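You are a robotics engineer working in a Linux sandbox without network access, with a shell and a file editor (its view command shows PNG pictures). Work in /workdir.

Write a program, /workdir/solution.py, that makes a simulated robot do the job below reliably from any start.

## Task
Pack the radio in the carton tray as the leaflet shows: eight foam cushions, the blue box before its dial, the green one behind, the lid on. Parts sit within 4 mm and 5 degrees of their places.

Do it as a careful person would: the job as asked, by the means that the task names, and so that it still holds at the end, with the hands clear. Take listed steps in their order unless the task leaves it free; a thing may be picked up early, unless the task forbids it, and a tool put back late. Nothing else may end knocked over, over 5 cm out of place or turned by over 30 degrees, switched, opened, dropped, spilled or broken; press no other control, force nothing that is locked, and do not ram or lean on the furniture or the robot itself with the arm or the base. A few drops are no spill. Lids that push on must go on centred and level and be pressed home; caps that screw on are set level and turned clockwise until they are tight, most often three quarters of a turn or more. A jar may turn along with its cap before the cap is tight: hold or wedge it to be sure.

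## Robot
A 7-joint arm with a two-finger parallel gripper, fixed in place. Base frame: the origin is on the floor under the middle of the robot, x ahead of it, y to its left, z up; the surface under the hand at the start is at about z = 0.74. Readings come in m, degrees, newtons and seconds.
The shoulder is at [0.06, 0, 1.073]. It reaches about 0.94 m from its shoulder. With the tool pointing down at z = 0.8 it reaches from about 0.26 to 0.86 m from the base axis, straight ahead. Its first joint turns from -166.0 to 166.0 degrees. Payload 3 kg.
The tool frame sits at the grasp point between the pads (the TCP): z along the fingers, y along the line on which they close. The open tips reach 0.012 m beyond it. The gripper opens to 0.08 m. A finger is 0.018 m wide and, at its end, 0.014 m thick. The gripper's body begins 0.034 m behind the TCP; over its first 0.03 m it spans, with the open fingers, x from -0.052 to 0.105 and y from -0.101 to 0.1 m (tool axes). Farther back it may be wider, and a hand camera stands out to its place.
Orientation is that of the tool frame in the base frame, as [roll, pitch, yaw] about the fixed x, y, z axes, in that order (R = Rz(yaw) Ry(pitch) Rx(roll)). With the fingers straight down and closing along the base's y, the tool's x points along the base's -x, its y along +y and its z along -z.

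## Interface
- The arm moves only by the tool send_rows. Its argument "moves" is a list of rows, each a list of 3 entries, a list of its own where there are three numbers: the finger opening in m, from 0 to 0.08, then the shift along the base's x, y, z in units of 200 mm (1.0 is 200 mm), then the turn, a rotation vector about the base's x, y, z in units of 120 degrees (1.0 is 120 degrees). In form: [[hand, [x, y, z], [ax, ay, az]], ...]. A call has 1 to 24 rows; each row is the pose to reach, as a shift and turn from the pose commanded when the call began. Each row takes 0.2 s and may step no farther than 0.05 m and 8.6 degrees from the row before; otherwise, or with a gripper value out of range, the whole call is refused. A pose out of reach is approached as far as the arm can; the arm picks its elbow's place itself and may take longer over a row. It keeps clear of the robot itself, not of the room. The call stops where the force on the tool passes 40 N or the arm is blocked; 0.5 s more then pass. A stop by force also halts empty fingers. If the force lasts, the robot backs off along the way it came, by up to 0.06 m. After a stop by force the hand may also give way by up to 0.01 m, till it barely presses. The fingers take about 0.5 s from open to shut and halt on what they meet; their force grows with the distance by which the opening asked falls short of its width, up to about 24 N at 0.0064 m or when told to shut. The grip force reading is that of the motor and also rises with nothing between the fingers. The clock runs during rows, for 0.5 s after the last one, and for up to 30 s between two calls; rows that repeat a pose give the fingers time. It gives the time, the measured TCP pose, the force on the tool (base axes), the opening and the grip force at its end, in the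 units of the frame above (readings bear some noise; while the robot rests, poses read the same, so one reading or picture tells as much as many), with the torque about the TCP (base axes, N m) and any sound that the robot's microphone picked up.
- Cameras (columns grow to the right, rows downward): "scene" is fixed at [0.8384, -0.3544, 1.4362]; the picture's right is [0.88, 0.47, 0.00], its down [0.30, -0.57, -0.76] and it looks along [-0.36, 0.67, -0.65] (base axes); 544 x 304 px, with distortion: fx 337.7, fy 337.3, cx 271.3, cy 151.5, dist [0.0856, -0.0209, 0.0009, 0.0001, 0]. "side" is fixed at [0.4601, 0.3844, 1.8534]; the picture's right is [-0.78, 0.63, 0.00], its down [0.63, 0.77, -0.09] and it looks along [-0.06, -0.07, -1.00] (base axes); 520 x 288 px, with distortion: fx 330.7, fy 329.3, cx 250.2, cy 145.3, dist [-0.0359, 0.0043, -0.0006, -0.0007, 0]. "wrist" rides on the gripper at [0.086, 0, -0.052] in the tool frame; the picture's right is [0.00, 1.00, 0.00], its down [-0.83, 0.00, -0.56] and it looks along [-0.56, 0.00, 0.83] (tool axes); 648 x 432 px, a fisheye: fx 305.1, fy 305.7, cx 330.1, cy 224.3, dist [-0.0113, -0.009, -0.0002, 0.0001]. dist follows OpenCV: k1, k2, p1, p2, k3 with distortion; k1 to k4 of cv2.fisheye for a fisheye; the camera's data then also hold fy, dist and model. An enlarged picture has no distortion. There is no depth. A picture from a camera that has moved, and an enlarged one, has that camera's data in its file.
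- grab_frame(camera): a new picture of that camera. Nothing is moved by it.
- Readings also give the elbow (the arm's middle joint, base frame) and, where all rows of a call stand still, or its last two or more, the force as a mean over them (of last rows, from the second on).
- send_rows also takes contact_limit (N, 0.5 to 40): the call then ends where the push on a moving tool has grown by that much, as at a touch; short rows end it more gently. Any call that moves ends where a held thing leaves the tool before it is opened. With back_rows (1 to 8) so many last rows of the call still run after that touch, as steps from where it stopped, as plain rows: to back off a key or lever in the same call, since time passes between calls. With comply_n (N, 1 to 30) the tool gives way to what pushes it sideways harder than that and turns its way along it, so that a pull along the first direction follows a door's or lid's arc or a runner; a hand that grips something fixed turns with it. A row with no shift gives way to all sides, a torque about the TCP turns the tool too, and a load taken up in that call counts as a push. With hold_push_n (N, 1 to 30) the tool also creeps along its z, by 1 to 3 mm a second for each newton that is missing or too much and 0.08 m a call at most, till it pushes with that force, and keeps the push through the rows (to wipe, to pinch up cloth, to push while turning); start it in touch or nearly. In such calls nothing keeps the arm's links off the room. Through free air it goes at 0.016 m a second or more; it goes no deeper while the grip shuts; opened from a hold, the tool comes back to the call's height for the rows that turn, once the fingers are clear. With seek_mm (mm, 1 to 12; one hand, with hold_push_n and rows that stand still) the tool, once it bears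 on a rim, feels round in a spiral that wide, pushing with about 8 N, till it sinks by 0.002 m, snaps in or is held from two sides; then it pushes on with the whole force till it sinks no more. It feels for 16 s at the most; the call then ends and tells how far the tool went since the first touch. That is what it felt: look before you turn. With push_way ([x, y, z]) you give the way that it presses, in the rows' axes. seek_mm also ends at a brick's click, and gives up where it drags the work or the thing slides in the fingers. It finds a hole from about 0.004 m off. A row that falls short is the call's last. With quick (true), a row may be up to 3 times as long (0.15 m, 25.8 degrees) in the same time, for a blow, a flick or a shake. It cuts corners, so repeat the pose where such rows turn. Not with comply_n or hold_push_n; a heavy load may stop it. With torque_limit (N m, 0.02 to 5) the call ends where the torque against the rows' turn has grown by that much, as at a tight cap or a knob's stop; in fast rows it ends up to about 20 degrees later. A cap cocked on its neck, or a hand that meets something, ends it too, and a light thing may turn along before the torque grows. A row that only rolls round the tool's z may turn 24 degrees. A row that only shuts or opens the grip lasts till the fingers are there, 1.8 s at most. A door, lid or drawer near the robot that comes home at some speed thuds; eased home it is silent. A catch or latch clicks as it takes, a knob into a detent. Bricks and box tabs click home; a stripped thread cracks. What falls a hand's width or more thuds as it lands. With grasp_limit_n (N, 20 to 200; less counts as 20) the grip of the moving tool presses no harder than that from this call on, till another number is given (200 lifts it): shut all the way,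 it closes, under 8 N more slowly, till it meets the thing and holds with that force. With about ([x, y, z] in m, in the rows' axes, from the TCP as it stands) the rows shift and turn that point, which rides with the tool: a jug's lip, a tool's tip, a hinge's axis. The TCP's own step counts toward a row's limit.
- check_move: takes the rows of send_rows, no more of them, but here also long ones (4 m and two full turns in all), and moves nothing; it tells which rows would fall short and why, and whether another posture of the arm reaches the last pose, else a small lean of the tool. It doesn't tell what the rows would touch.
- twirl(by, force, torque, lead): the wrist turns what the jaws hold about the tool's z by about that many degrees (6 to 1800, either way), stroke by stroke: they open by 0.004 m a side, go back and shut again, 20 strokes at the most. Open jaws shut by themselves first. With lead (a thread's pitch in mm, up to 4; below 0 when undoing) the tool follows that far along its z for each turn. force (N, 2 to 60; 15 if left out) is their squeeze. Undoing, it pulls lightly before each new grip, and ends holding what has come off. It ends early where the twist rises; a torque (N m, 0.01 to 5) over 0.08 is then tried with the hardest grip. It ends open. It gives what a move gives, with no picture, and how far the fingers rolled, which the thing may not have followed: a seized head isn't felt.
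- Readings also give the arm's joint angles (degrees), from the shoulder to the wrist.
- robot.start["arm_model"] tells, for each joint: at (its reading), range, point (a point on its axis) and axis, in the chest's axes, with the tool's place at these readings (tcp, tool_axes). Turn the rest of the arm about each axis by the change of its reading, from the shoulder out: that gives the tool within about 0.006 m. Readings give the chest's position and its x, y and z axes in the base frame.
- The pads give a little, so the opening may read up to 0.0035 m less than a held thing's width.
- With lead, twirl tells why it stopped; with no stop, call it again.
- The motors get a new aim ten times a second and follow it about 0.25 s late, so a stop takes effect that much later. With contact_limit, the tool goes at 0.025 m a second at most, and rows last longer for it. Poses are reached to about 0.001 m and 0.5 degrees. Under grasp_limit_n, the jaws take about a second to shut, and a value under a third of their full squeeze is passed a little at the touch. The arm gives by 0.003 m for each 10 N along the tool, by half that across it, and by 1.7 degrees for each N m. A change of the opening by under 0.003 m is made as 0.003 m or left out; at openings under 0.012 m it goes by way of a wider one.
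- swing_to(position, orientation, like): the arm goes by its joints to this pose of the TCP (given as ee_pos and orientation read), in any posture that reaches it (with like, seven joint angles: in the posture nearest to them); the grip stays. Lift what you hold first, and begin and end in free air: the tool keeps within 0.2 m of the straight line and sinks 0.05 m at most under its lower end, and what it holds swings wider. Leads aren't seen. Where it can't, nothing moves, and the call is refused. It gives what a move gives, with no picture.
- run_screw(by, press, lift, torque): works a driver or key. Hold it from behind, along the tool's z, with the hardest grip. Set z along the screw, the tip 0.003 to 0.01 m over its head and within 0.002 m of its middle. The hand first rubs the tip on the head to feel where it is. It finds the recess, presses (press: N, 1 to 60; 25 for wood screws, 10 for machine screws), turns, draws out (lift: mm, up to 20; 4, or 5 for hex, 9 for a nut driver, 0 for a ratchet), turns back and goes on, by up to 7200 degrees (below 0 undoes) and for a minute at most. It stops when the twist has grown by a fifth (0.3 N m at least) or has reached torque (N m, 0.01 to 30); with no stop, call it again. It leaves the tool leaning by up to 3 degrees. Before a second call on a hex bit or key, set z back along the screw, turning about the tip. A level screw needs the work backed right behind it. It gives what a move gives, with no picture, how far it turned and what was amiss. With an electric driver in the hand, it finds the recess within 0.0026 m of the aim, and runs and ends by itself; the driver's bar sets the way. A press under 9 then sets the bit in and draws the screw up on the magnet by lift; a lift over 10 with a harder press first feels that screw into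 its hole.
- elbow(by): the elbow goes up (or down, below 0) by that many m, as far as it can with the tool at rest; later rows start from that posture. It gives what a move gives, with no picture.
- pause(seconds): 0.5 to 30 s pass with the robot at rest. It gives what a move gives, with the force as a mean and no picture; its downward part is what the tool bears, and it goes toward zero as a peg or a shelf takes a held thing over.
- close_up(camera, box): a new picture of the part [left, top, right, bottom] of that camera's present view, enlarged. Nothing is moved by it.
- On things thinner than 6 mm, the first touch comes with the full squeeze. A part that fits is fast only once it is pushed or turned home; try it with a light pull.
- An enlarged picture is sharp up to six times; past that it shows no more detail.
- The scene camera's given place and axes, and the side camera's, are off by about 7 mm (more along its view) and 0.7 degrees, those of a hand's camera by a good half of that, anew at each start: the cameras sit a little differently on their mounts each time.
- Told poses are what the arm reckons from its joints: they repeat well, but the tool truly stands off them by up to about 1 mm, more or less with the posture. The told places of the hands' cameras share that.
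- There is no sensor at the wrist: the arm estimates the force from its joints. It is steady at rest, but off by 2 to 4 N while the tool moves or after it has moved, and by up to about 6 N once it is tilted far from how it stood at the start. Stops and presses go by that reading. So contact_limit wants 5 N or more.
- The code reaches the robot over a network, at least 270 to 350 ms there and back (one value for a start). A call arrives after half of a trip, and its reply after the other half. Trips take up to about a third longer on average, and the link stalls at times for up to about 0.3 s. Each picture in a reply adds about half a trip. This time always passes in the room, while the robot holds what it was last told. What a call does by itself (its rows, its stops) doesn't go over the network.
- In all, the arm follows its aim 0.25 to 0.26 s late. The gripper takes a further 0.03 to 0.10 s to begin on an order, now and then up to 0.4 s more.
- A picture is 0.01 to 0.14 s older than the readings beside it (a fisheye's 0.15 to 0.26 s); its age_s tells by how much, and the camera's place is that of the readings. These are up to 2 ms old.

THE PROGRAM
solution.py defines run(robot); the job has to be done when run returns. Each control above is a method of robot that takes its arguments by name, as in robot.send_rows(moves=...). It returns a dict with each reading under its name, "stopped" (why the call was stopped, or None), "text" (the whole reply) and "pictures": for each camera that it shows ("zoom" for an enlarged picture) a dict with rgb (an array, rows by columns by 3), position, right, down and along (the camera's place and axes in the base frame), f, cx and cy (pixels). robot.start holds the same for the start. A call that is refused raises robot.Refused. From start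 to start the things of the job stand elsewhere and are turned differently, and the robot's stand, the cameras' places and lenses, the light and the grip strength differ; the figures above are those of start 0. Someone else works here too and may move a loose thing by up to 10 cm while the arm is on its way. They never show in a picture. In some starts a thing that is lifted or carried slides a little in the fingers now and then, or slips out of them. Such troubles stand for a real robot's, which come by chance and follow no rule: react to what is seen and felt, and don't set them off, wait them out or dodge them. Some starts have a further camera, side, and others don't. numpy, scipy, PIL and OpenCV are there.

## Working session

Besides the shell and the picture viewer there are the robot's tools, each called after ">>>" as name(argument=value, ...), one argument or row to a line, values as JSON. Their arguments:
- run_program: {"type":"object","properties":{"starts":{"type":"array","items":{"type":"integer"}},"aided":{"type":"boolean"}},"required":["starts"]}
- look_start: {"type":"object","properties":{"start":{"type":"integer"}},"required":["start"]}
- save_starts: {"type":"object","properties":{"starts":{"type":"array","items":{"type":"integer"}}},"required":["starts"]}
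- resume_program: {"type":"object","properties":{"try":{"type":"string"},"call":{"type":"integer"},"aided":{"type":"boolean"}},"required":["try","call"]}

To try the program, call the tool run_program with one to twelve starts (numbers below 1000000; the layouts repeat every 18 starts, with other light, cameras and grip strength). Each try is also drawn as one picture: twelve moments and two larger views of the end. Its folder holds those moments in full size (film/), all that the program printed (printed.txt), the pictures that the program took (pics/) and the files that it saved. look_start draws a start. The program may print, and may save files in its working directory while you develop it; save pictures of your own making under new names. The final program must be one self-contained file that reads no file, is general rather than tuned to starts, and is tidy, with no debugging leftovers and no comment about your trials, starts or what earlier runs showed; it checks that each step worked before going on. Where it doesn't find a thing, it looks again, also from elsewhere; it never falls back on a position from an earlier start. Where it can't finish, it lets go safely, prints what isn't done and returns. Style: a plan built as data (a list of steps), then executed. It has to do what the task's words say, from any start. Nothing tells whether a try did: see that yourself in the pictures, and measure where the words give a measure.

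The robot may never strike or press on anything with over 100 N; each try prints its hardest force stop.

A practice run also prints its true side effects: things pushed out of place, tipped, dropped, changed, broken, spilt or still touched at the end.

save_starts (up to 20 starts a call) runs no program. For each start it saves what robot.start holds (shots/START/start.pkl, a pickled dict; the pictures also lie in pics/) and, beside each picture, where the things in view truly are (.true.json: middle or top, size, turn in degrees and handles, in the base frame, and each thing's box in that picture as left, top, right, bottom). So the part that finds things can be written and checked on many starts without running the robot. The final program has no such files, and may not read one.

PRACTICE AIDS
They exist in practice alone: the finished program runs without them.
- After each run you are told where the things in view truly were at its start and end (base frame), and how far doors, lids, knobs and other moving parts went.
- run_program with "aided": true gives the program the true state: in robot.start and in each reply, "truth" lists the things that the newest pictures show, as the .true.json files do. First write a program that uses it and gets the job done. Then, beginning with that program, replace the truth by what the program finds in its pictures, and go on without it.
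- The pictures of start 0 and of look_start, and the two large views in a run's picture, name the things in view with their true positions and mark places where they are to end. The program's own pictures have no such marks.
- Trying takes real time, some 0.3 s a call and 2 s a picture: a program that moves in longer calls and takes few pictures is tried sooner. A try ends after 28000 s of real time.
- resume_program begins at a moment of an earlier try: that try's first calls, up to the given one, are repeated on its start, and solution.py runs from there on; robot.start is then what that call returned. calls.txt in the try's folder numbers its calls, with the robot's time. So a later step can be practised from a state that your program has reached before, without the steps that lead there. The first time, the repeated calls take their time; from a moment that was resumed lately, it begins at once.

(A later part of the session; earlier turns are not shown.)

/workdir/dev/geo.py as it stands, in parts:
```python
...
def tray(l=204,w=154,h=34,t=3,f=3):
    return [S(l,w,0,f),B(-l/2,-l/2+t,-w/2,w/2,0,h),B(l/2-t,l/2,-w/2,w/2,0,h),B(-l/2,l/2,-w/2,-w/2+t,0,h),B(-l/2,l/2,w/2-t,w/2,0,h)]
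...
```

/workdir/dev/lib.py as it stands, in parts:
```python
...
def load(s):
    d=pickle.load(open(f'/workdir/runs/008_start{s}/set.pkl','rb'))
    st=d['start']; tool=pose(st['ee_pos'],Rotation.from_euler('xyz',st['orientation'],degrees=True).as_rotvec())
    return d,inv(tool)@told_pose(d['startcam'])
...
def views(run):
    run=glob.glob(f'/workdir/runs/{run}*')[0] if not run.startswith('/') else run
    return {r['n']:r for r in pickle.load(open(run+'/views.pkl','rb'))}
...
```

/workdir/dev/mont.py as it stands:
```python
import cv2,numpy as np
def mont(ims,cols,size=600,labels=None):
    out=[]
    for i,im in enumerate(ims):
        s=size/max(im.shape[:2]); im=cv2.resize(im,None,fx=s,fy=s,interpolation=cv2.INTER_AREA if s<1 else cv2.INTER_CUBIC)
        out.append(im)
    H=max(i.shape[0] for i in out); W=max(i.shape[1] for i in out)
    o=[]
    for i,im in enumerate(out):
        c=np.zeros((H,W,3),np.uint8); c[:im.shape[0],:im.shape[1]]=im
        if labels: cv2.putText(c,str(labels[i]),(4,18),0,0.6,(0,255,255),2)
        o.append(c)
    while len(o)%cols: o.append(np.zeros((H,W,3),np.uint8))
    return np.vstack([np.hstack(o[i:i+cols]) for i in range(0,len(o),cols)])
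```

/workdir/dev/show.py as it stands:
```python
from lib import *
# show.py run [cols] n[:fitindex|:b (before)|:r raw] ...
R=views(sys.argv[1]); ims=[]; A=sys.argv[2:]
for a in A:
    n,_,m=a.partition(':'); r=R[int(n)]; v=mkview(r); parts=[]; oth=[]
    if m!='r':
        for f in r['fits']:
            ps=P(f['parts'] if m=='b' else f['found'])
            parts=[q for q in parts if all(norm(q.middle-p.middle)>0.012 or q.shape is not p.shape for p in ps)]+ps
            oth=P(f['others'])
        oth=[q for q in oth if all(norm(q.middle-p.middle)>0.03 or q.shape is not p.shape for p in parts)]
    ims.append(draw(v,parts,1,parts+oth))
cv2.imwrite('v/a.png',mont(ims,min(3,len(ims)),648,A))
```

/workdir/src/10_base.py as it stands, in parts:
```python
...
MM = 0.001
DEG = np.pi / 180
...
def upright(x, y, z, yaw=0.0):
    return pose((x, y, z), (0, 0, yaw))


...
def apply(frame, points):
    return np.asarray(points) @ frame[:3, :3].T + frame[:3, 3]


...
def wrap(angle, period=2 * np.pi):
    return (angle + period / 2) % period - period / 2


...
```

```bash
cd /workdir && grep SEATED runs/015_start0/log.txt | cut -c1-120;  awk '/CHOOSE high/{f=1} f' runs/015_start0/log.txt | cut -c1-170 | head -48
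```

```text
[47 127s] SEATED low True [0.9 0.  0. ][ 0.   0.  -0.4]
[64 157s] SEATED low True [0.1 0.3 0. ][0.  0.  0.1]
[82 189s] SEATED low True [-0.2 -0.2  0. ][0.  0.  0.2]
[99 220s] SEATED low True [-0.1  0.3  0. ][ 0.   0.  -0.1]
[119 253s] SEATED radio True [ 0.1 -0.5  0. ][0.  0.  0.3]
[145 309s] SEATED blue box True [-0.3 -0.6  0. ][ 0.   0.  -0.3]
[165 349s] SEATED green box True [ 2.2 -0.6  0. ][ 0.   0.  -0.5]
[184 388s] SEATED high True [-1.  -0.9  0. ][ 0.   0.  -0.1]
[202 426s] SEATED high True [-0.5 -2.2  0. ][0.  0.  1.2]
[220 462s] SEATED high True [-2.  -1.7  0. ][0. 0. 0.]
[238 500s] SEATED high True [-2.   0.4  0. ][ 0.   0.  -0.1]
[447 864s] SEATED lid True [ 1.3 -2.5  0. ][ 0.   0.  -2.4]
[167 352s] CHOOSE high (-70.1, -45.1, 52, 0) (90, 'head 33 pitch 0')
[169 357s]   v56 pick highx1 0.85/122 moved [-0.1 -1.   0.2][-0.1 -0.1 -0.2] vs [-0.2  0.8 -0.1] yaw 11.1 tilt 0.5/90
[172 362s] fingers 0 -> 28.3 F [-0.2  0.5  6.6]
[174 364s]   v57 see_held highx1 0.78/116 moved [-1.9 -0.3 -0.6][-0.3  0.7 -0.2]0 
[174 364s]   v57 see_pack trayx8 0.87/26 moved [-0.3  0.3  0.2][ 0.  -0.1 -0.7]0 vs [ 0.9 -1.   0. ] yaw -0.9 tilt 0.1/0
[177 372s]   v58 see_held highx1 0.72/116 moved [ 0.1 -0.1 -0.3][ 0.1  0.1 -0.2]-0 
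[177 372s]   v58 see_pack trayx8 0.84/247 moved [-0.3  1.3  0.8][ 0.  -0.1 -0.1]0 vs [-0.1 -0.8  0.6] yaw -0.3 tilt 0.1/0
[179 377s] send_rows STOP row 3: touch [546.1 290.8 867.8] F [1.3, 1.4, 0.3] w 0.0269 []
[179 377s] lower True [-8.3 -3.5  0.7][ 0.1 -0.   0.1] [1.3 1.4 0.3]
[182 386s] fingers 68 -> 68.3 F [0.4 1.1 0.4]
[184 388s]   v59 see_pack trayx8 0.79/244 moved [0.1 0.3 0.4][-0.2 -0.1  0.1]-0 vs [-0.4 -1.7  0.2] yaw -0.2 tilt 0.2/0
[184 388s]   v59 is_seated highx1 0.82/108 moved [-0.  -2.5  0.3][-0.   0.  -0.1] vs [ 1.2 -0.8  0. ] yaw 31.0 tilt 0.0/90
[184 388s] SEATED high True [-1.  -0.9  0. ][ 0.   0.  -0.1]
[186 394s]   v60 inspect highx1 0.73/150 moved [-3.5  3.   5.2][-0.6 -0.4 -0.3] vs [ 0.9 -0.5 -0.4] yaw -7.6 tilt 0.8/90
[186 394s] CHOOSE high (70.1, -45.1, 52, 90) (90, 'head -64 pitch 0')
[188 398s]   v61 pick highx1 0.84/123 moved [-0.3 -0.4  0.4][0.2 0.4 0.1] vs [ 1.4 -0.2  0. ] yaw -7.5 tilt 0.5/90
[191 404s] fingers 0 -> 28.5 F [-1.2  0.8  4. ]
[193 406s]   v62 see_held highx1 0.75/116 moved [-1.2 -0.  -0.6][0.8 0.7 0.3]-0 
[193 406s]   v62 see_pack trayx9 0.82/42 moved [-0.5 -1.8  0.2][ 0.  -0.  -0.7]0 vs [ 1.3 -2.4  0. ] yaw -0.9 tilt 0.0/0
[195 411s]   v63 see_held highx1 0.71/116 moved [ 0.6  0.  -0.4][0.3 0.3 0.2]-0 
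[195 411s]   v63 see_pack trayx9 0.79/181 moved [ 0.6 -1.9  1. ][-0.4  0.1  0.9]0 vs [ 1.8 -1.5  0.8] yaw 0.7 tilt 0.4/0
[197 416s] send_rows STOP row 3: touch [573.7 440.7 867.6] F [-0.6, -0.5, 0.4] w 0.0269 []
[197 416s] lower True [-9.4 -4.   0.9][-0.2 -0.  -0.2] [-0.6 -0.5  0.4]
[200 424s] fingers 68 -> 67.6 F [ 0.1 -2.4  0.2]
[202 426s]   v64 see_pack trayx9 0.78/154 moved [-1.7  0.1  1.3][ 0.  -0.  -0.6]0 vs [ 1.2 -2.   1.1] yaw 0.1 tilt 0.0/0
[202 426s]   v64 is_seated highx1 0.70/85 moved [-1.  -1.3  0.1][-0.1  0.   0.4] vs [ 0.4  0.5 -0.2] yaw -38.4 tilt 0.1/90
[202 426s] SEATED high True [-0.5 -2.2  0. ][0.  0.  1.2]
[204 430s]   v65 inspect highx1 0.77/149 moved [ 3.4 -0.5  5.2][0.6 0.7 1.3] vs [ 0.9 -0.  -0.2] yaw 22.8 tilt 0.9/90
[204 430s] CHOOSE high (70.1, 45.1, 52, 180) (0, 'head 23 pitch 0')
[206 434s]   v66 pick highx1 0.80/123 moved [-0.9  0.3 -0.1][-0.4 -0.1 -0.5] vs [ 0.5  1.  -0.3] yaw 22.3 tilt 0.6/90
[209 440s] fingers 0 -> 27.6 F [-2.   1.7  6.9]
[211 442s]   v67 see_held highx1 0.76/109 moved [-2.1 -0.8  0.5][-3.6  0.6 -0.1]-1 
[211 442s]   v67 see_pack trayx10 0.00/0 moved [0. 0. 0.][0. 0. 0.]0 vs [ 1.3 -2.  -0.2] yaw 0.1 tilt 0.0/0
[213 447s]   v68 see_held highx1 0.61/121 moved [ 1.4 -0.6 -1.9][-0.1  2.5  0.2]-3 
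[213 447s]   v68 see_pack trayx10 0.70/271 moved [-0.3  1.7  0.9][-0.2  0.1 -0.8]0 vs [-0.4 -2.2  0.7] yaw -0.8 tilt 0.2/0
[215 452s] send_rows STOP row 3: touch [466.3 451.  869.5] F [0.9, 0.6, 3.0] w 0.0276 []
[215 452s] lower True [-3.3 -7.6  2.8][ 0.1 -0.  -0.2] [0.9 0.6 3. ]
[218 461s] fingers 68 -> 68.1 F [0.3 0.1 0.5]
[220 462s]   v69 see_pack trayx10 0.73/259 moved [ 0.4 -2.1  0.3][-0.1 -0.1 -0.1]0 vs [ 1.7 -2.   0.1] yaw -0.9 tilt 0.1/0
[220 462s]   v69 is_seated highx1 0.81/80 moved [-3.8  0.5 -0. ][-0.   0.1 -0.3] vs [ 1.2 -0.4 -0.3] yaw 23.4 tilt 0.1/90
[220 462s] SEATED high True [-2.  -1.7  0. ][0. 0. 0.]
[222 467s]   v70 inspect highx1 0.78/149 moved [-1.8 -3.1  7.2][ 0.6 -0.7  0.2] vs [ 0.5 -1.2 -0. ] yaw 37.2 tilt 0.9/90
[222 467s] CHOOSE high (-70.1, 45.1, 52, 270) (90, 'head 14 pitch 0')
[224 471s]   v71 pick highx1 0.86/116 moved [ 0.4  1.  -0.1][-0.1  0.4  0. ] vs [ 0.2 -0.  -0.1] yaw 37.3 tilt 0.5/90
[227 477s] fingers 0 -> 28.8 F [-0.5 -0.1  6.9]
[229 478s]   v72 see_held highx1 0.75/103 moved [-1.7 -0.2 -0.7][0.4 0.4 0.5]0 
[229 478s]   v72 see_pack trayx11 0.00/0 moved [0. 0. 0.][0. 0. 0.]0 vs [ 1.6 -2.  -0.2] yaw -0.9 tilt 0.0/0
[231 484s]   v73 see_held highx1 0.82/103 moved [ 0.5 -0.1  0.3][ 0.3 -1.   0.3]-0 
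```

View /workdir/runs/015_start0/film.png

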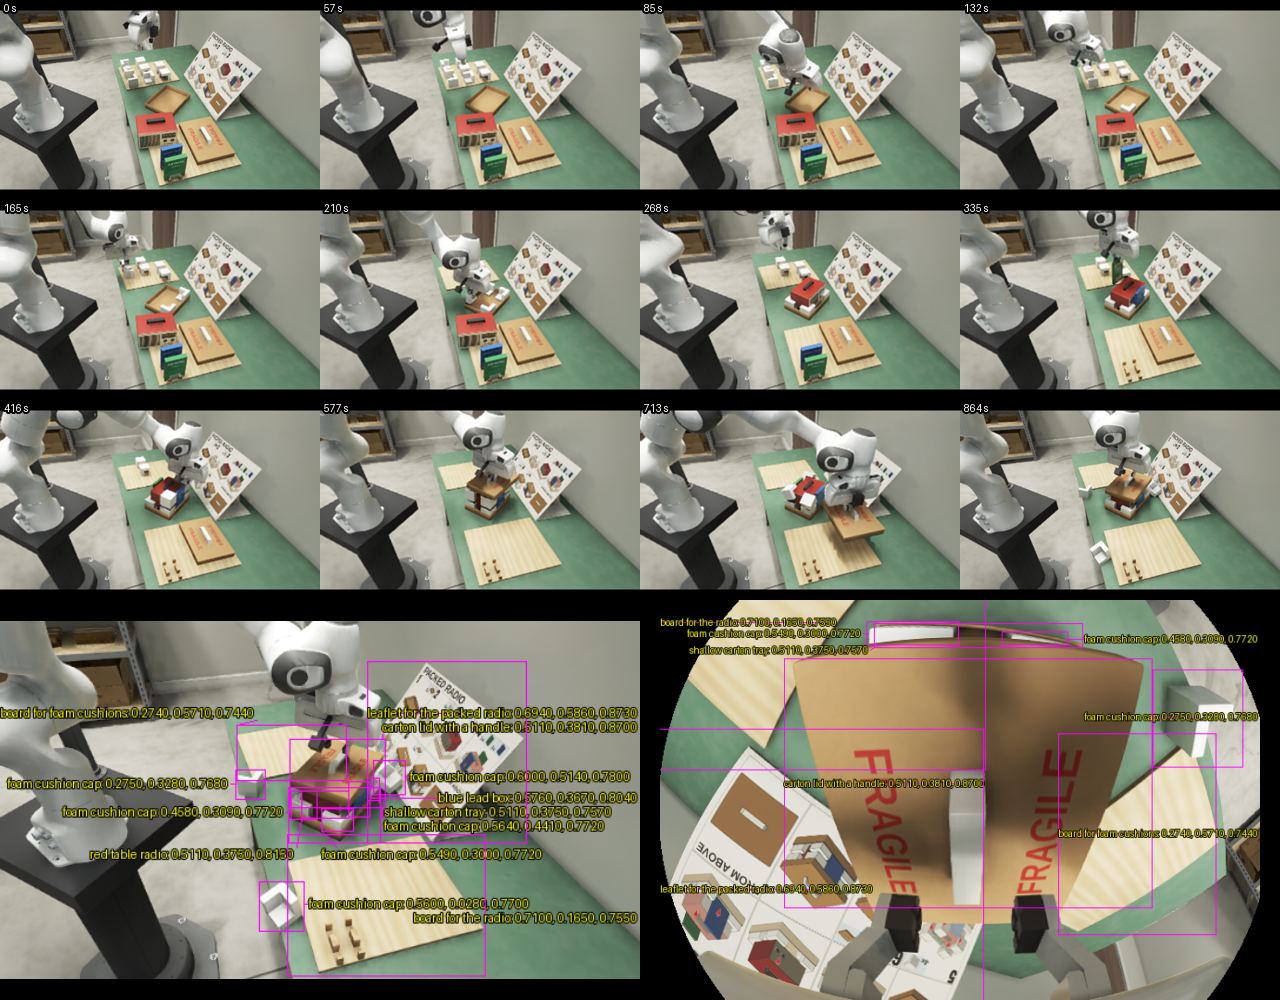

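```bash
cd /workdir && awk '/inspect lid/{f=1} f' runs/015_start0/log.txt | cut -c1-170 | head -30; echo;  grep SEATED runs/015_start7/log.txt | cut -c1-120; awk '/inspect lid/{f=1} f' runs/015_start7/log.txt | cut -c1-170 | head -30
```

```text
[240 505s]   v75 inspect lidx1 0.89/153 moved [-0.6  4.3  4.7][0.1 0.2 0.4] vs [ 0.4 -0.7 -0.9] yaw -0.2 tilt 0.2/0
[240 505s] CHOOSE lid (0, 0, 84.7, 0) (0, 'head -110 pitch 0')
[242 509s]   v76 pick lidx1 0.82/90 moved [ 0.  -0.4  0.4][-0.2 -0.1  0.1] vs [ 0.6 -0.5 -0.5] yaw -0.2 tilt 0.0/0
[245 514s] fingers 0 -> 15.4 F [ 0.3 -0.5  0.7]
[247 516s]   v77 see_held lidx1 0.86/76 moved [-0.3 -0.6 -3.4][-0.2  0.  -0.1]1 
[247 516s]   v77 see_pack trayx12 0.00/0 moved [0. 0. 0.][0. 0. 0.]0 vs [ 1.6 -1.2 -0.2] yaw 0.3 tilt 0.0/0
[250 524s]   v78 see_held lidx1 0.85/88 moved [0.1 0.6 0.3][ 0.2  3.2 -0.2]1 
[250 524s]   v78 see_pack trayx12 0.97/20 moved [-0.4  0.5 -0. ][0.  0.  0.6]-0 vs [ 1.1 -1.5 -0.2] yaw 0.9 tilt 0.0/0
[252 528s] send_rows STOP row 1: touch [512.6 356.6 910.7] F [0.7, -0.5, 0.6] w 0.0154 []
[254 529s]   v79 see_held lidx1 0.82/88 moved [-0.1 -0.   0.1][-0.8 -0.1  0. ]1 
[254 529s]   v79 see_pack trayx12 0.78/125 moved [ 0.2 -3.1 -0.1][ 0.  -0.2  0.9]0 vs [ 4.7 -1.2 -0.3] yaw 1.2 tilt 0.2/0
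[256 532s] send_rows STOP row 1: touch [514.9 354.4 910.4] F [1.7, 0.4, 1.6] w 0.0154 []
[258 534s]   v80 see_held lidx1 0.84/85 moved [-0.   0.2 -0.4][-1.5 -0.6  0.1]1 
[258 534s]   v80 see_pack trayx12 0.85/68 moved [ 2.7 -3.6  0.1][-0.  -0.   2.2]0 vs [ 8.6  1.  -0.1] yaw 3.4 tilt 0.0/0
[260 537s] send_rows STOP row 1: touch [520.8 357.7 912.1] F [0.2, 1.0, 2.4] w 0.0154 []
[262 538s]   v81 see_held lidx1 0.81/85 moved [-0.   0.1 -0.2][-0.3 -0.  -0. ]1 
[262 538s]   v81 see_pack trayx12 0.61/57 moved [1.8 0.8 0.1][-0.   0.   1.7]0 vs [ 7.9  2.8 -0.1] yaw 5.1 tilt 0.0/0
[264 542s] send_rows STOP row 1: touch [520.  359.1 912.6] F [0.6, 1.4, 2.9] w 0.0154 []
[265 543s] lower False [ 0.2 -0.5 31. ][ 0.  -0.1 -0.1] [-0.1  1.5  0.8]
[268 554s] send_rows STOP row 3: touch [745.4 236.3 792.3] F [-1.4, 0.1, 2.3] w 0.0154 []
[269 555s] fingers 36 -> 36.3 F [-1.6  0.4  2.2]
[272 560s]   v82 inspect lidx1 0.89/153 moved [ 0.6  0.6 -4.2][ 0.6 -0.2 -0.1] vs [ 0.1 -0.5 -1. ] yaw -0.0 tilt 0.2/0
[272 560s] CHOOSE lid (0, 0, 84.7, 0) (0, 'head -110 pitch 0')
[274 564s]   v83 pick lidx1 0.84/90 moved [-1.  -0.4  0.6][-0.1 -0.2 -0. ] vs [ 1.  -1.1 -0.4] yaw -0.1 tilt 0.1/0
[277 569s] fingers 0 -> 15.4 F [-0.8  1.2  1. ]
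[279 571s]   v84 see_held lidx1 0.90/66 moved [ 0.7 -0.6 -3.3][-0.2 -0.  -0.2]1 
[279 571s]   v84 see_pack trayx12 0.00/0 moved [0. 0. 0.][0. 0. 0.]0 vs [ 7.9  2.8 -0.2] yaw 5.1 tilt 0.0/0
[282 578s]   v85 see_held lidx1 0.81/70 moved [-0.  -0.2 -0.3][-0.   0.  -0.1]1 
[282 578s]   v85 see_pack trayx12 0.52/77 moved [-3.  -3.4 -0. ][-0.  -0.1 -4.6]0 vs [11.2 -0.2 -0.2] yaw 0.5 tilt 0.1/0
[284 582s] send_rows STOP row 1: touch [519.3 360.3 912.7] F [-1.3, 0.4, 1.7] w 0.0154 []

[46 121s] SEATED low True [ 0.7 -0.   0. ][ 0.  0. -0.]
[64 154s] SEATED low True [0.2 0.5 0. ][ 0.   0.  -0.1]
[82 186s] SEATED low True [ 0.4 -0.   0. ][0.  0.  0.1]
[100 216s] SEATED low True [ 0.  -0.1  0. ][0.  0.  0.1]
[116 244s] SEATED radio True [-0.6 -0.3  0. ][0.  0.  0.3]
[143 300s] SEATED blue box True [2.1 0.  0. ][ 0.   0.  -0.7]
[164 339s] SEATED green box True [2.6 0.1 0. ][ 0.   0.  -1.5]
[183 378s] SEATED high True [-1.5  0.9  0. ][ 0.   0.  -0.3]
[203 421s] SEATED high True [-1.2  0.1  0. ][ 0.   0.  -0.3]
[221 457s] SEATED high True [-1.2 -1.   0. ][ 0.   0.  -0.8]
[240 495s] SEATED high True [-1.7 -1.5  0. ][ 0.   0.  -0.3]
[298 600s] SEATED lid False [-1.4  0.4  3. ][ 0.1  1.  -0. ]
[242 499s]   v74 inspect lidx1 0.89/153 moved [ 6.3 -6.   3.5][ 0.1 -0.   0.7] vs [-0.6  0.5 -1.1] yaw 0.5 tilt 0.2/0
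[242 499s] CHOOSE lid (0, 0, 84.7, 0) None
[244 505s] send_rows STOP row 1: touch [838.8 191.5 805.7] F [0.2, 0.6, -0.5] w 0.0 []
[246 510s] DRAGGED [826.4 192.3 748.4] [-0.9 -0.6 -0.8]
[248 513s]   v75 inspect lidx1 0.73/153 moved [-51.9  -7.    0.1][-0.1  0.3  0.6] vs [-6.5  7.5 -1. ] yaw 0.1 tilt 0.3/0
[248 513s] CHOOSE lid (0, 0, 84.7, 0) (0, 'head -106 pitch -20')
[250 517s]   v76 pick lidx1 0.85/112 moved [-9.4  0.7  0.5][-0.  -0.3  0.3] vs [-0.8 -0.1 -0.4] yaw 0.4 tilt 0.1/0
[253 522s] fingers 0 -> 15.4 F [-1.3  0.8 -0.2]
[255 524s]   v77 see_held lidx1 0.69/71 moved [-0.  -0.1 -1.1][-0.1  0.1 -0.1]3 
[255 524s]   v77 see_pack trayx12 0.00/0 moved [0. 0. 0.][0. 0. 0.]0 vs [ 0.2 -0.8 -0.2] yaw 0.0 tilt 0.0/0
[257 530s]   v78 see_held lidx1 0.66/76 moved [ 1.3 -0.1  4.6][-0.2  3.3  0.4]3 
[257 530s]   v78 see_pack trayx12 0.90/18 moved [-1.2  0.  -0. ][0.  0.  0.1]0 vs [-0.9 -1.3 -0.2] yaw 0.1 tilt 0.0/0
[259 534s] send_rows STOP row 1: touch [598.6 386.3 917.2] F [0.6, 0.6, -2.2] w 0.0154 []
[261 535s]   v79 see_held lidx1 0.79/76 moved [-0.   0.4 -0.4][ 0.3  0.2 -0. ]2 
[261 535s]   v79 see_pack trayx12 0.00/0 moved [-1.9  0.2  1.9][ 0.1  0.1 -0. ]-0 vs [-1.6 -1.5  1.7] yaw 0.0 tilt 0.1/0
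[263 538s] send_rows STOP row 1: touch [598.6 387.  915.6] F [-0.1, -0.5, -0.3] w 0.0154 []
[265 540s]   v80 see_held lidx1 0.78/73 moved [ 0.2  0.  -0.2][-0.2  1.3 -0.2]2 
[265 540s]   v80 see_pack trayx12 0.00/0 moved [0. 0. 0.][0. 0. 0.]0 vs [ 0.2 -0.8 -0.2] yaw 0.0 tilt 0.0/0
[267 543s] send_rows STOP row 1: touch [599.4 386.8 917.6] F [0.3, 0.0, -1.8] w 0.0154 []
[269 544s]   v81 see_held lidx1 0.76/72 moved [-0.1 -0.4  0.1][-0.8  1.2  0.5]1 
[269 544s]   v81 see_pack trayx12 0.00/0 moved [0. 0. 0.][0. 0. 0.]0 vs [ 0.2 -0.8 -0.2] yaw 0.0 tilt 0.0/0
[271 548s] send_rows STOP row 1: touch [598.9 385.9 916.7] F [0.1, -0.3, -0.2] w 0.0155 []
[272 549s] lower False [ 0.4 -0.  31.1][ 0.1 -0.1  0.1] [-0.5 -1.1 -1.1]
[273 554s] send_rows STOP  [852.8 171.8 847. ] F [-1.4, 0.9, -0.6] w 0.0154 ['heard: thud']
[275 559s] send_rows STOP row 3: touch [852.9 172.5 799.8] F [-2.6, -0.1, 0.7] w 0.0154 []
[276 560s] fingers 36 -> 36.5 F [-2.4  0.1 -0.4]
[279 565s]   v82 inspect lidx1 0.87/153 moved [-0.3  0.8 -3.1][ 0.  -1.1  0.2] vs [-0.7  0.3 -1.1] yaw 0.2 tilt 0.2/0
[279 565s] CHOOSE lid (0, 0, 84.7, 0) (0, 'head -106 pitch -20')
[281 569s]   v83 pick lidx1 0.88/91 moved [-0.3  0.3  0.6][-0.1  0.  -0.1] vs [-0.8 -0.  -0.5] yaw 0.1 tilt 0.1/0
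[284 574s] fingers 0 -> 15.4 F [-1.2  0.6 -0.7]
```

```bash
cd /workdir && cat > dev/rel.py <<'E'
from lib import *
# rel.py run n ... : true things relative to the tray
R=views(sys.argv[1]); known={}
for a in sys.argv[2:]:
    n=int(a); tray=None
    for k in range(n,0,-1):
        t=[x for x in R[k]['truth'] if 'tray' in x['name']]
        if t: tray=t[0]; break
    T=upright(*tray['centre'][:2],0,tray['yaw']*DEG)
    print('view',n,'tray from',k,tray['centre'],tray['yaw'])
    for x in R[n]['truth']:
        c=apply(inv(T),x['centre'])/MM
        if norm(c[:2])<150 and 'tray' not in x['name'] and 'board' not in x['name']:
            print('   ',x['name'][:14].ljust(14),c.round(1),'yaw',round(wrap((x['yaw']-tray['yaw'])*DEG,np.pi/2)/DEG,1),'tilt',x['tilt'],'size',x['size'])
E
python dev/rel.py 015_start0 74 78 79; python dev/rel.py 015_start7 73 78; python - <<'E'
import pickle
R={r['n']:r for r in pickle.load(open('/workdir/runs/015_start0/views.pkl','rb'))}
print(R[78]['truth'][0]); print([x for x in R[78]['truth'] if 'lid' in x['name']])
E
```

```text
view 74 tray from 74 [0.512, 0.375, 0.757] 83.0
    foam cushion c [-72.1  45.6 772. ] yaw 0.0 tilt 0 size [0.056, 0.056, 0.056]
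    foam cushion c [ 69.9  45.9 772. ] yaw 0.0 tilt 0 size [0.056, 0.056, 0.056]
    foam cushion c [ 71.1 -45.7 772. ] yaw 0.0 tilt 0 size [0.056, 0.056, 0.056]
    foam cushion c [-70.8 -47.  772. ] yaw 0.0 tilt 0 size [0.056, 0.056, 0.056]
    foam cushion c [ 69.9  45.9 842. ] yaw -1.0 tilt 90 size [0.056, 0.056, 0.056]
    foam cushion c [-71.1  45.7 842. ] yaw -13.0 tilt 90 size [0.056, 0.056, 0.056]
    foam cushion c [ 71.2 -46.7 842. ] yaw 0.0 tilt 90 size [0.056, 0.056, 0.056]
    foam cushion c [-72.8 -47.2 842. ] yaw -11.0 tilt 90 size [0.056, 0.056, 0.056]
    red table radi [ -0.9  -1.1 815. ] yaw 1.0 tilt 0 size [0.16, 0.11, 0.106]
    blue lead box  [ -0.9 -66.6 804. ] yaw 1.0 tilt 0 size [0.076, 0.015, 0.12]
    green aerial b [  0.3  63.5 804. ] yaw 0.0 tilt 0 size [0.076, 0.015, 0.12]
view 78 tray from 78 [0.512, 0.375, 0.757] 83.0
    foam cushion c [-72.1  45.6 772. ] yaw 0.0 tilt 0 size [0.056, 0.056, 0.056]
    foam cushion c [ 69.9  45.9 772. ] yaw 0.0 tilt 0 size [0.056, 0.056, 0.056]
    foam cushion c [ 71.1 -45.7 772. ] yaw 0.0 tilt 0 size [0.056, 0.056, 0.056]
    foam cushion c [-70.8 -47.  772. ] yaw 0.0 tilt 0 size [0.056, 0.056, 0.056]
    foam cushion c [ 69.9  45.9 842. ] yaw 4.0 tilt 87 size [0.056, 0.056, 0.056]
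    foam cushion c [-71.1  45.7 842. ] yaw 25.0 tilt 90 size [0.056, 0.056, 0.056]
    foam cushion c [ 72.2 -46.5 842. ] yaw 2.0 tilt 90 size [0.056, 0.056, 0.056]
    foam cushion c [-72.8 -47.2 842. ] yaw 25.0 tilt 90 size [0.056, 0.056, 0.056]
    red table radi [ -0.9  -1.1 815. ] yaw 1.0 tilt 0 size [0.16, 0.11, 0.106]
    blue lead box  [ -0.9 -66.6 804. ] yaw 1.0 tilt 0 size [0.076, 0.015, 0.12]
    green aerial b [  0.3  63.5 804. ] yaw 0.0 tilt 0 size [0.076, 0.015, 0.12]
    carton lid wit [ -1.7  -2.2 897. ] yaw 1.0 tilt 3 size [0.207, 0.157, 0.048]
view 79 tray from 79 [0.512, 0.375, 0.757] 83.0
    foam cushion c [-72.1  45.6 772. ] yaw 0.0 tilt 0 size [0.056, 0.056, 0.056]
    foam cushion c [ 69.9  45.9 772. ] yaw 0.0 tilt 0 size [0.056, 0.056, 0.056]
    foam cushion c [ 71.1 -45.7 772. ] yaw 0.0 tilt 0 size [0.056, 0.056, 0.056]
    foam cushion c [-70.8 -47.  772. ] yaw 0.0 tilt 0 size [0.056, 0.056, 0.056]
    foam cushion c [ 70.8  47.  842. ] yaw 42.0 tilt 90 size [0.056, 0.056, 0.056]
    foam cushion c [-71.2  46.7 842. ] yaw -10.0 tilt 90 size [0.056, 0.056, 0.056]
    foam cushion c [ 73.2 -46.4 843. ] yaw 0.0 tilt 90 size [0.056, 0.056, 0.056]
    foam cushion c [-71.8 -47.1 842. ] yaw -44.0 tilt 90 size [0.056, 0.056, 0.056]
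    red table radi [ -0.9  -1.1 815. ] yaw 1.0 tilt 0 size [0.16, 0.11, 0.106]
    blue lead box  [ -0.9 -66.6 804. ] yaw 1.0 tilt 0 size [0.076, 0.015, 0.12]
    green aerial b [  0.3  63.5 804. ] yaw 0.0 tilt 0 size [0.076, 0.015, 0.12]
    carton lid wit [ -0.7  -2.1 898. ] yaw 0.0 tilt 1 size [0.207, 0.157, 0.048]
view 73 tray from 73 [0.614, 0.396, 0.757] 29.0
    foam cushion c [-70.6  46.  772. ] yaw 0.0 tilt 0 size [0.056, 0.056, 0.056]
    foam cushion c [ 70.9  45.3 772. ] yaw 0.0 tilt 0 size [0.056, 0.056, 0.056]
    foam cushion c [-71.3 -46.2 772. ] yaw 0.0 tilt 0 size [0.056, 0.056, 0.056]
    foam cushion c [ 70.6 -46.  772. ] yaw 0.0 tilt 0 size [0.056, 0.056, 0.056]
    foam cushion c [ 70.9 -47.3 842. ] yaw -15.0 tilt 90 size [0.056, 0.056, 0.056]
    foam cushion c [-70.6  46.  842. ] yaw 11.0 tilt 90 size [0.056, 0.056, 0.056]
    foam cushion c [ 72.6  44.4 842. ] yaw 5.0 tilt 90 size [0.056, 0.056, 0.056]
    foam cushion c [-71.3 -46.2 842. ] yaw -22.0 tilt 90 size [0.056, 0.056, 0.056]
    red table radi [  0.9  -0.5 815. ] yaw 0.0 tilt 0 size [0.16, 0.11, 0.106]
    blue lead box  [  3.1 -64.6 804. ] yaw 0.0 tilt 0 size [0.076, 0.015, 0.12]
    green aerial b [  3.6  64.3 804. ] yaw 0.0 tilt 0 size [0.076, 0.015, 0.12]
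view 78 tray from 78 [0.614, 0.396, 0.757] 29.0
    foam cushion c [-70.6  46.  772. ] yaw 0.0 tilt 0 size [0.056, 0.056, 0.056]
    foam cushion c [ 70.9  45.3 771. ] yaw 0.0 tilt 0 size [0.056, 0.056, 0.056]
    foam cushion c [-71.3 -46.2 772. ] yaw 0.0 tilt 0 size [0.056, 0.056, 0.056]
    foam cushion c [ 70.6 -46.  772. ] yaw 0.0 tilt 0 size [0.056, 0.056, 0.056]
    foam cushion c [ 90.7 -46.8 837. ] yaw -1.0 tilt 90 size [0.056, 0.056, 0.056]
    foam cushion c [-70.6  46.  841. ] yaw -24.0 tilt 90 size [0.056, 0.056, 0.056]
    foam cushion c [ 74.5  45.6 842. ] yaw 0.0 tilt 82 size [0.056, 0.056, 0.056]
    foam cushion c [-71.3 -46.2 841. ] yaw -24.0 tilt 90 size [0.056, 0.056, 0.056]
    red table radi [  0.9  -0.5 814. ] yaw 0.0 tilt 0 size [0.16, 0.11, 0.106]
    blue lead box  [  3.1 -64.6 804. ] yaw 0.0 tilt 0 size [0.076, 0.015, 0.12]
    green aerial b [  3.6  64.3 804. ] yaw 0.0 tilt 0 size [0.076, 0.015, 0.12]
    carton lid wit [  0.9  -0.5 895. ] yaw 0.0 tilt 3 size [0.207, 0.157, 0.048]
{'name': 'shallow carton tray', 'centre': [0.512, 0.375, 0.757], 'size': [0.204, 0.154, 0.034], 'yaw': 83.0, 'tilt': 0, 'foot_top_z': [0.74, 0.774]}
[{'name': 'carton lid with a handle', 'centre': [0.514, 0.373, 0.897], 'size': [0.207, 0.157, 0.048], 'yaw': 84.0, 'tilt': 3, 'foot_top_z': [0.868, 0.926]}]
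```

```bash
cd /workdir && python dev/show.py 015_start0 74 77 78 79 80 75
```

```text
(no output)
```

View /workdir/v/a.png

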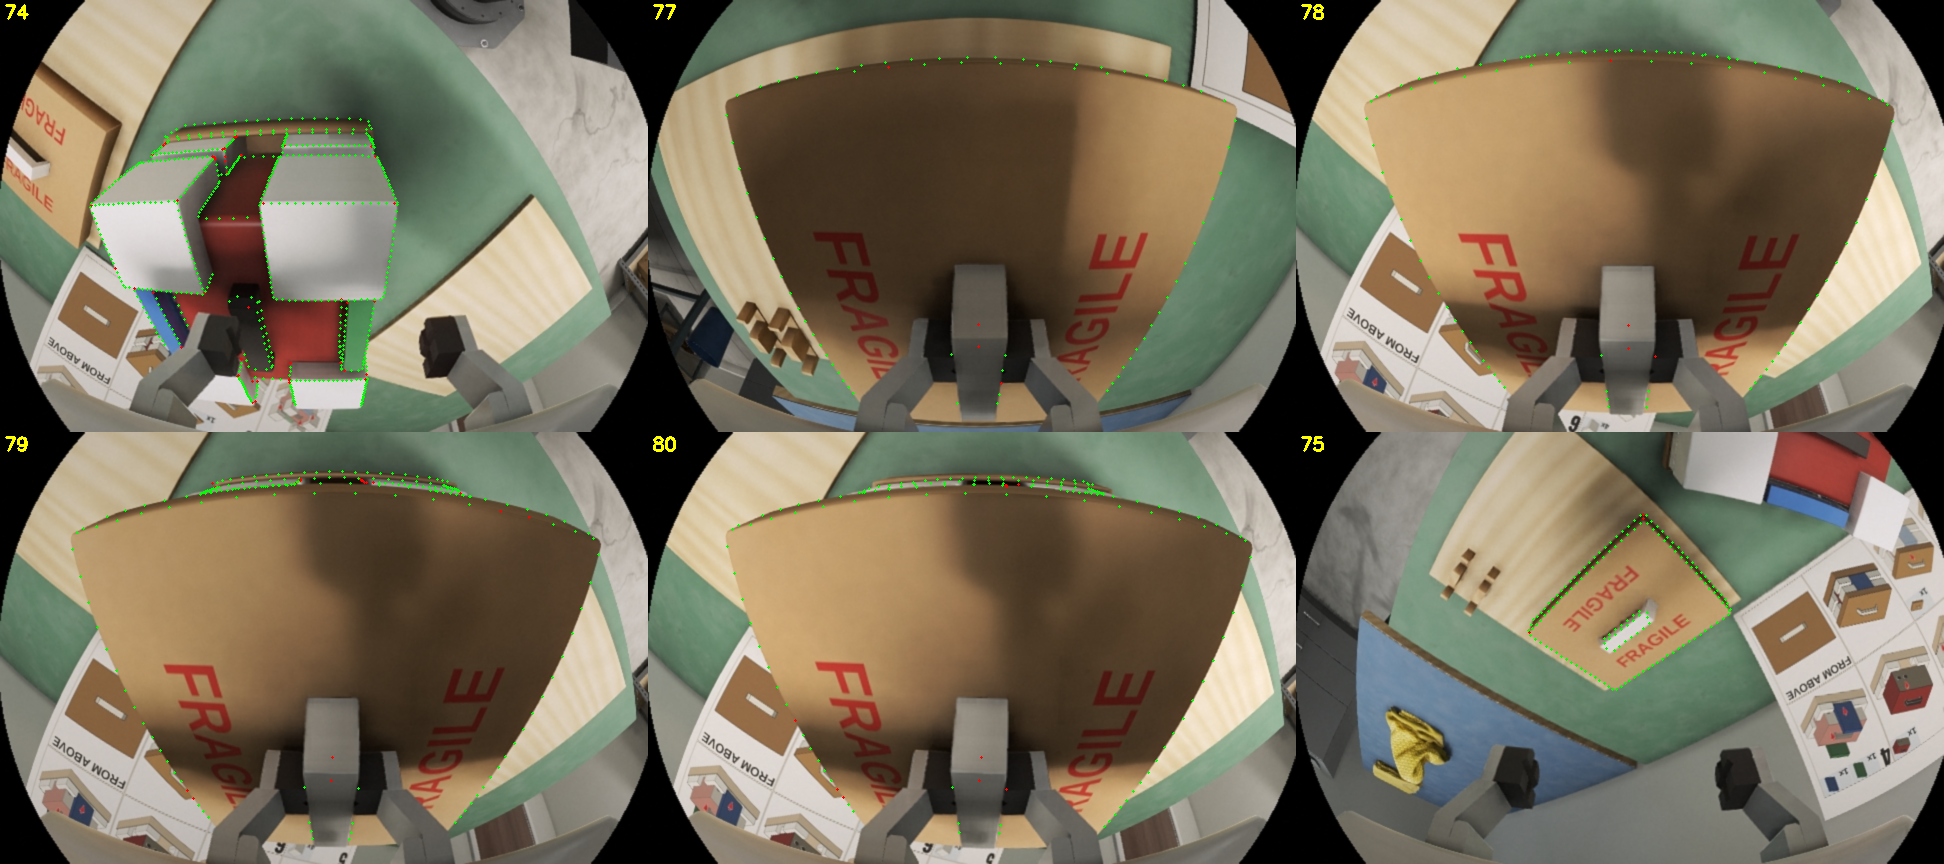

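```bash
cd /workdir && for s in 0 7; do awk '/inspect lid/{f=1} f' runs/015_start$s/log.txt | grep -E "see_held|fingers 0|lower|CHOOSE" | grep -A2 "fingers 0" | cut -c1-110; echo; done; grep -E "see_held (radio|blue|green)" runs/015_start*/log.txt | cut -c14-130
```

```text
[245 514s] fingers 0 -> 15.4 F [ 0.3 -0.5  0.7]
[247 516s]   v77 see_held lidx1 0.86/76 moved [-0.3 -0.6 -3.4][-0.2  0.  -0.1]1 
[250 524s]   v78 see_held lidx1 0.85/88 moved [0.1 0.6 0.3][ 0.2  3.2 -0.2]1 
--
[277 569s] fingers 0 -> 15.4 F [-0.8  1.2  1. ]
[279 571s]   v84 see_held lidx1 0.90/66 moved [ 0.7 -0.6 -3.3][-0.2 -0.  -0.2]1 
[282 578s]   v85 see_held lidx1 0.81/70 moved [-0.  -0.2 -0.3][-0.   0.  -0.1]1 
--
[309 624s] fingers 0 -> 15.4 F [1.9 0.7 2.1]
[311 625s]   v91 see_held lidx1 0.85/76 moved [ 0.  -0.4 -3. ][-0.2  0.1 -0.2]1 
[314 633s]   v92 see_held lidx1 0.83/88 moved [0.1 0.5 0.2][ 0.2  2.7 -0.2]1 
--
[341 679s] fingers 0 -> 15.4 F [-0.7  0.2  1.1]
[343 680s]   v98 see_held lidx1 0.90/66 moved [ 0.5 -0.7 -3.5][-0.1 -0.1 -0.2]1 
[346 688s]   v99 see_held lidx1 0.82/68 moved [-0.  -0.2 -0.6][-0.1  0.1 -0. ]0 
--
[373 734s] fingers 0 -> 15.4 F [1.7 0.8 4. ]
[375 736s]   v105 see_held lidx1 0.83/87 moved [-0.8 -0.5 -2.6][-0.1  3.5 -0.2]1 
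[378 743s]   v106 see_held lidx1 0.69/90 moved [-0.6  0.3  1.3][0.3 2.4 0.1]4 
--
[405 790s] fingers 0 -> 15.4 F [1.8 2.8 2.7]
[407 792s]   v112 see_held lidx1 0.89/68 moved [-0.3  0.2 -2.8][-0.1  0.2 -0. ]2 
[410 800s]   v113 see_held lidx1 0.86/71 moved [-0.   0.4 -0.6][ 0.2  0.  -0.1]1 
--
[437 847s] fingers 0 -> 15.4 F [0.2 0.2 2.2]
[439 848s]   v119 see_held lidx1 0.85/74 moved [-0.1 -0.5 -3.2][-0.2  0.1 -0.1]1 
[442 856s]   v120 see_held lidx1 0.85/86 moved [-1.5  0.6  0.5][ 0.4  4.6 -0.3]1 

[253 522s] fingers 0 -> 15.4 F [-1.3  0.8 -0.2]
[255 524s]   v77 see_held lidx1 0.69/71 moved [-0.  -0.1 -1.1][-0.1  0.1 -0.1]3 
[257 530s]   v78 see_held lidx1 0.66/76 moved [ 1.3 -0.1  4.6][-0.2  3.3  0.4]3 
--
[284 574s] fingers 0 -> 15.4 F [-1.2  0.6 -0.7]
[286 576s]   v84 see_held lidx1 0.72/71 moved [ 0.3  0.3 -1.6][-0.   0.  -0.1]3 
[288 582s]   v85 see_held lidx1 0.78/70 moved [ 0.1  0.1 -0.2][0.2 1.  0.2]2 
--
[305 614s] fingers 0 -> 15.4 F [ 0.   0.7 -0.6]
[307 616s]   v91 see_held lidx1 0.89/60 moved [ 0.1  0.3 -3.6][-0.  -0.  -0.2]1 
[309 618s]   v92 see_held lidx1 0.84/60 moved [-0.1  0.3 -0.6][ 0.2  0.  -0. ]0 
--
[335 661s] fingers 0 -> 15.4 F [-1.1  1.7  0.2]
[337 663s]   v98 see_held lidx1 0.90/59 moved [-0.2  0.6 -3.5][ 0.1 -0.1  0.1]1 
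[339 666s]   v99 see_held lidx1 0.85/60 moved [-0.1  0.5 -0.7][ 0.3  0.  -0.1]0 
--
[365 709s] fingers 0 -> 15.2 F [-1.   1.3 -0.1]
[367 710s]   v105 see_held lidx1 0.83/60 moved [ 0.2  0.5 -4.5][ 0.2 -0.  -0. ]1 
[369 713s]   v106 see_held lidx1 0.87/60 moved [ 0.   0.1 -0.5][ 0. -0. -0.]0 
--
[395 756s] fingers 0 -> 15.2 F [-0.3  0.8  0.7]
[397 758s]   v112 see_held lidx1 0.84/60 moved [ 0.2  0.2 -4.5][ 0.2 -0.  -0. ]1 
[399 760s]   v113 see_held lidx1 0.87/60 moved [-0.   0.1 -0.5][ 0.  0. -0.]0 
--
[425 803s] fingers 0 -> 15.2 F [-0.4  0.4  0.1]
[427 805s]   v119 see_held lidx1 0.87/64 moved [-0.   0.3 -4.1][ 0.2  0.1 -0. ]1 
[429 808s]   v120 see_held lidx1 0.87/60 moved [-0.   0.1 -0.5][ 0. -0.  0.]0 

t0/log.txt:[108 236s]   v36 see_held radiox1 0.81/110 moved [-0.3 -0.2 -0.9][-0.2  0.1 -0.1]-1 
t0/log.txt:[110 240s]   v37 see_held radiox1 0.78/109 moved [-0.1  0.1  0.7][-0.1  0.   0. ]0 vs [1.2 0.  0.1] yaw -0
t0/log.txt:[114 245s]   v38 see_held radiox1 0.76/109 moved [-0.   0.   0.1][ 0.  0. -0.]0 
t0/log.txt:[133 284s]   v44 see_held blue boxx1 0.92/79 moved [ 0.4 -0.1 -1.1][-0.4  0.5 -0.1]0 
t0/log.txt:[135 289s]   v45 see_held blue boxx1 0.90/80 moved [0. 0. 0.][-0.1  0.  -0.1]0 
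t0/log.txt:[138 295s]   v46 see_held blue boxx1 0.87/75 moved [ 0.2  0.  -0.1][ 0.1 -0.  -0. ]-0 
t0/log.txt:[155 329s]   v51 see_held green boxx1 0.89/80 moved [ 0.6 -0.7 -1.6][-0.8  0.9 -0.2]-0 
t0/log.txt:[157 335s]   v52 see_held green boxx1 0.91/79 moved [ 0.3 -0.1 -0.3][-0.1 -0.   0. ]1 
t0/log.txt:[160 341s]   v53 see_held green boxx1 0.89/74 moved [ 0.4  0.  -0.2][-0.   0.3 -0. ]-0 
t7/log.txt:[109 232s]   v36 see_held radiox1 0.85/97 moved [ 4.1  0.2 -1. ][ 0.1  0.3 -0.2]-1 
t7/log.txt:[111 236s]   v37 see_held radiox1 0.88/94 moved [ 0.1 -0.3  1.8][-0.1 -0.7  0.2]2 
t7/log.txt:[131 275s]   v43 see_held blue boxx1 0.92/78 moved [ 0.9  0.8 -1.7][ 0.3  0.6 -0.1]2 
t7/log.txt:[133 280s]   v44 see_held blue boxx1 0.90/78 moved [-0.2  0.1  0. ][-0.   0.1 -0. ]1 
t7/log.txt:[136 287s]   v45 see_held blue boxx1 0.87/74 moved [ 0.5  0.  -0.5][-0.2  0.6 -0.1]0 
t7/log.txt:[153 318s]   v50 see_held green boxx1 0.89/77 moved [ 0.6  0.3 -1.6][-0.4  0.6 -0.1]2 
t7/log.txt:[156 325s]   v51 see_held green boxx1 0.88/77 moved [-0.5  0.1 -0. ][ 0.   0.4 -0.1]1 
t7/log.txt:[159 332s]   v52 see_held green boxx1 0.85/70 moved [ 1.9 -0.   3.8][0.2 0.4 0.1]-0 
```

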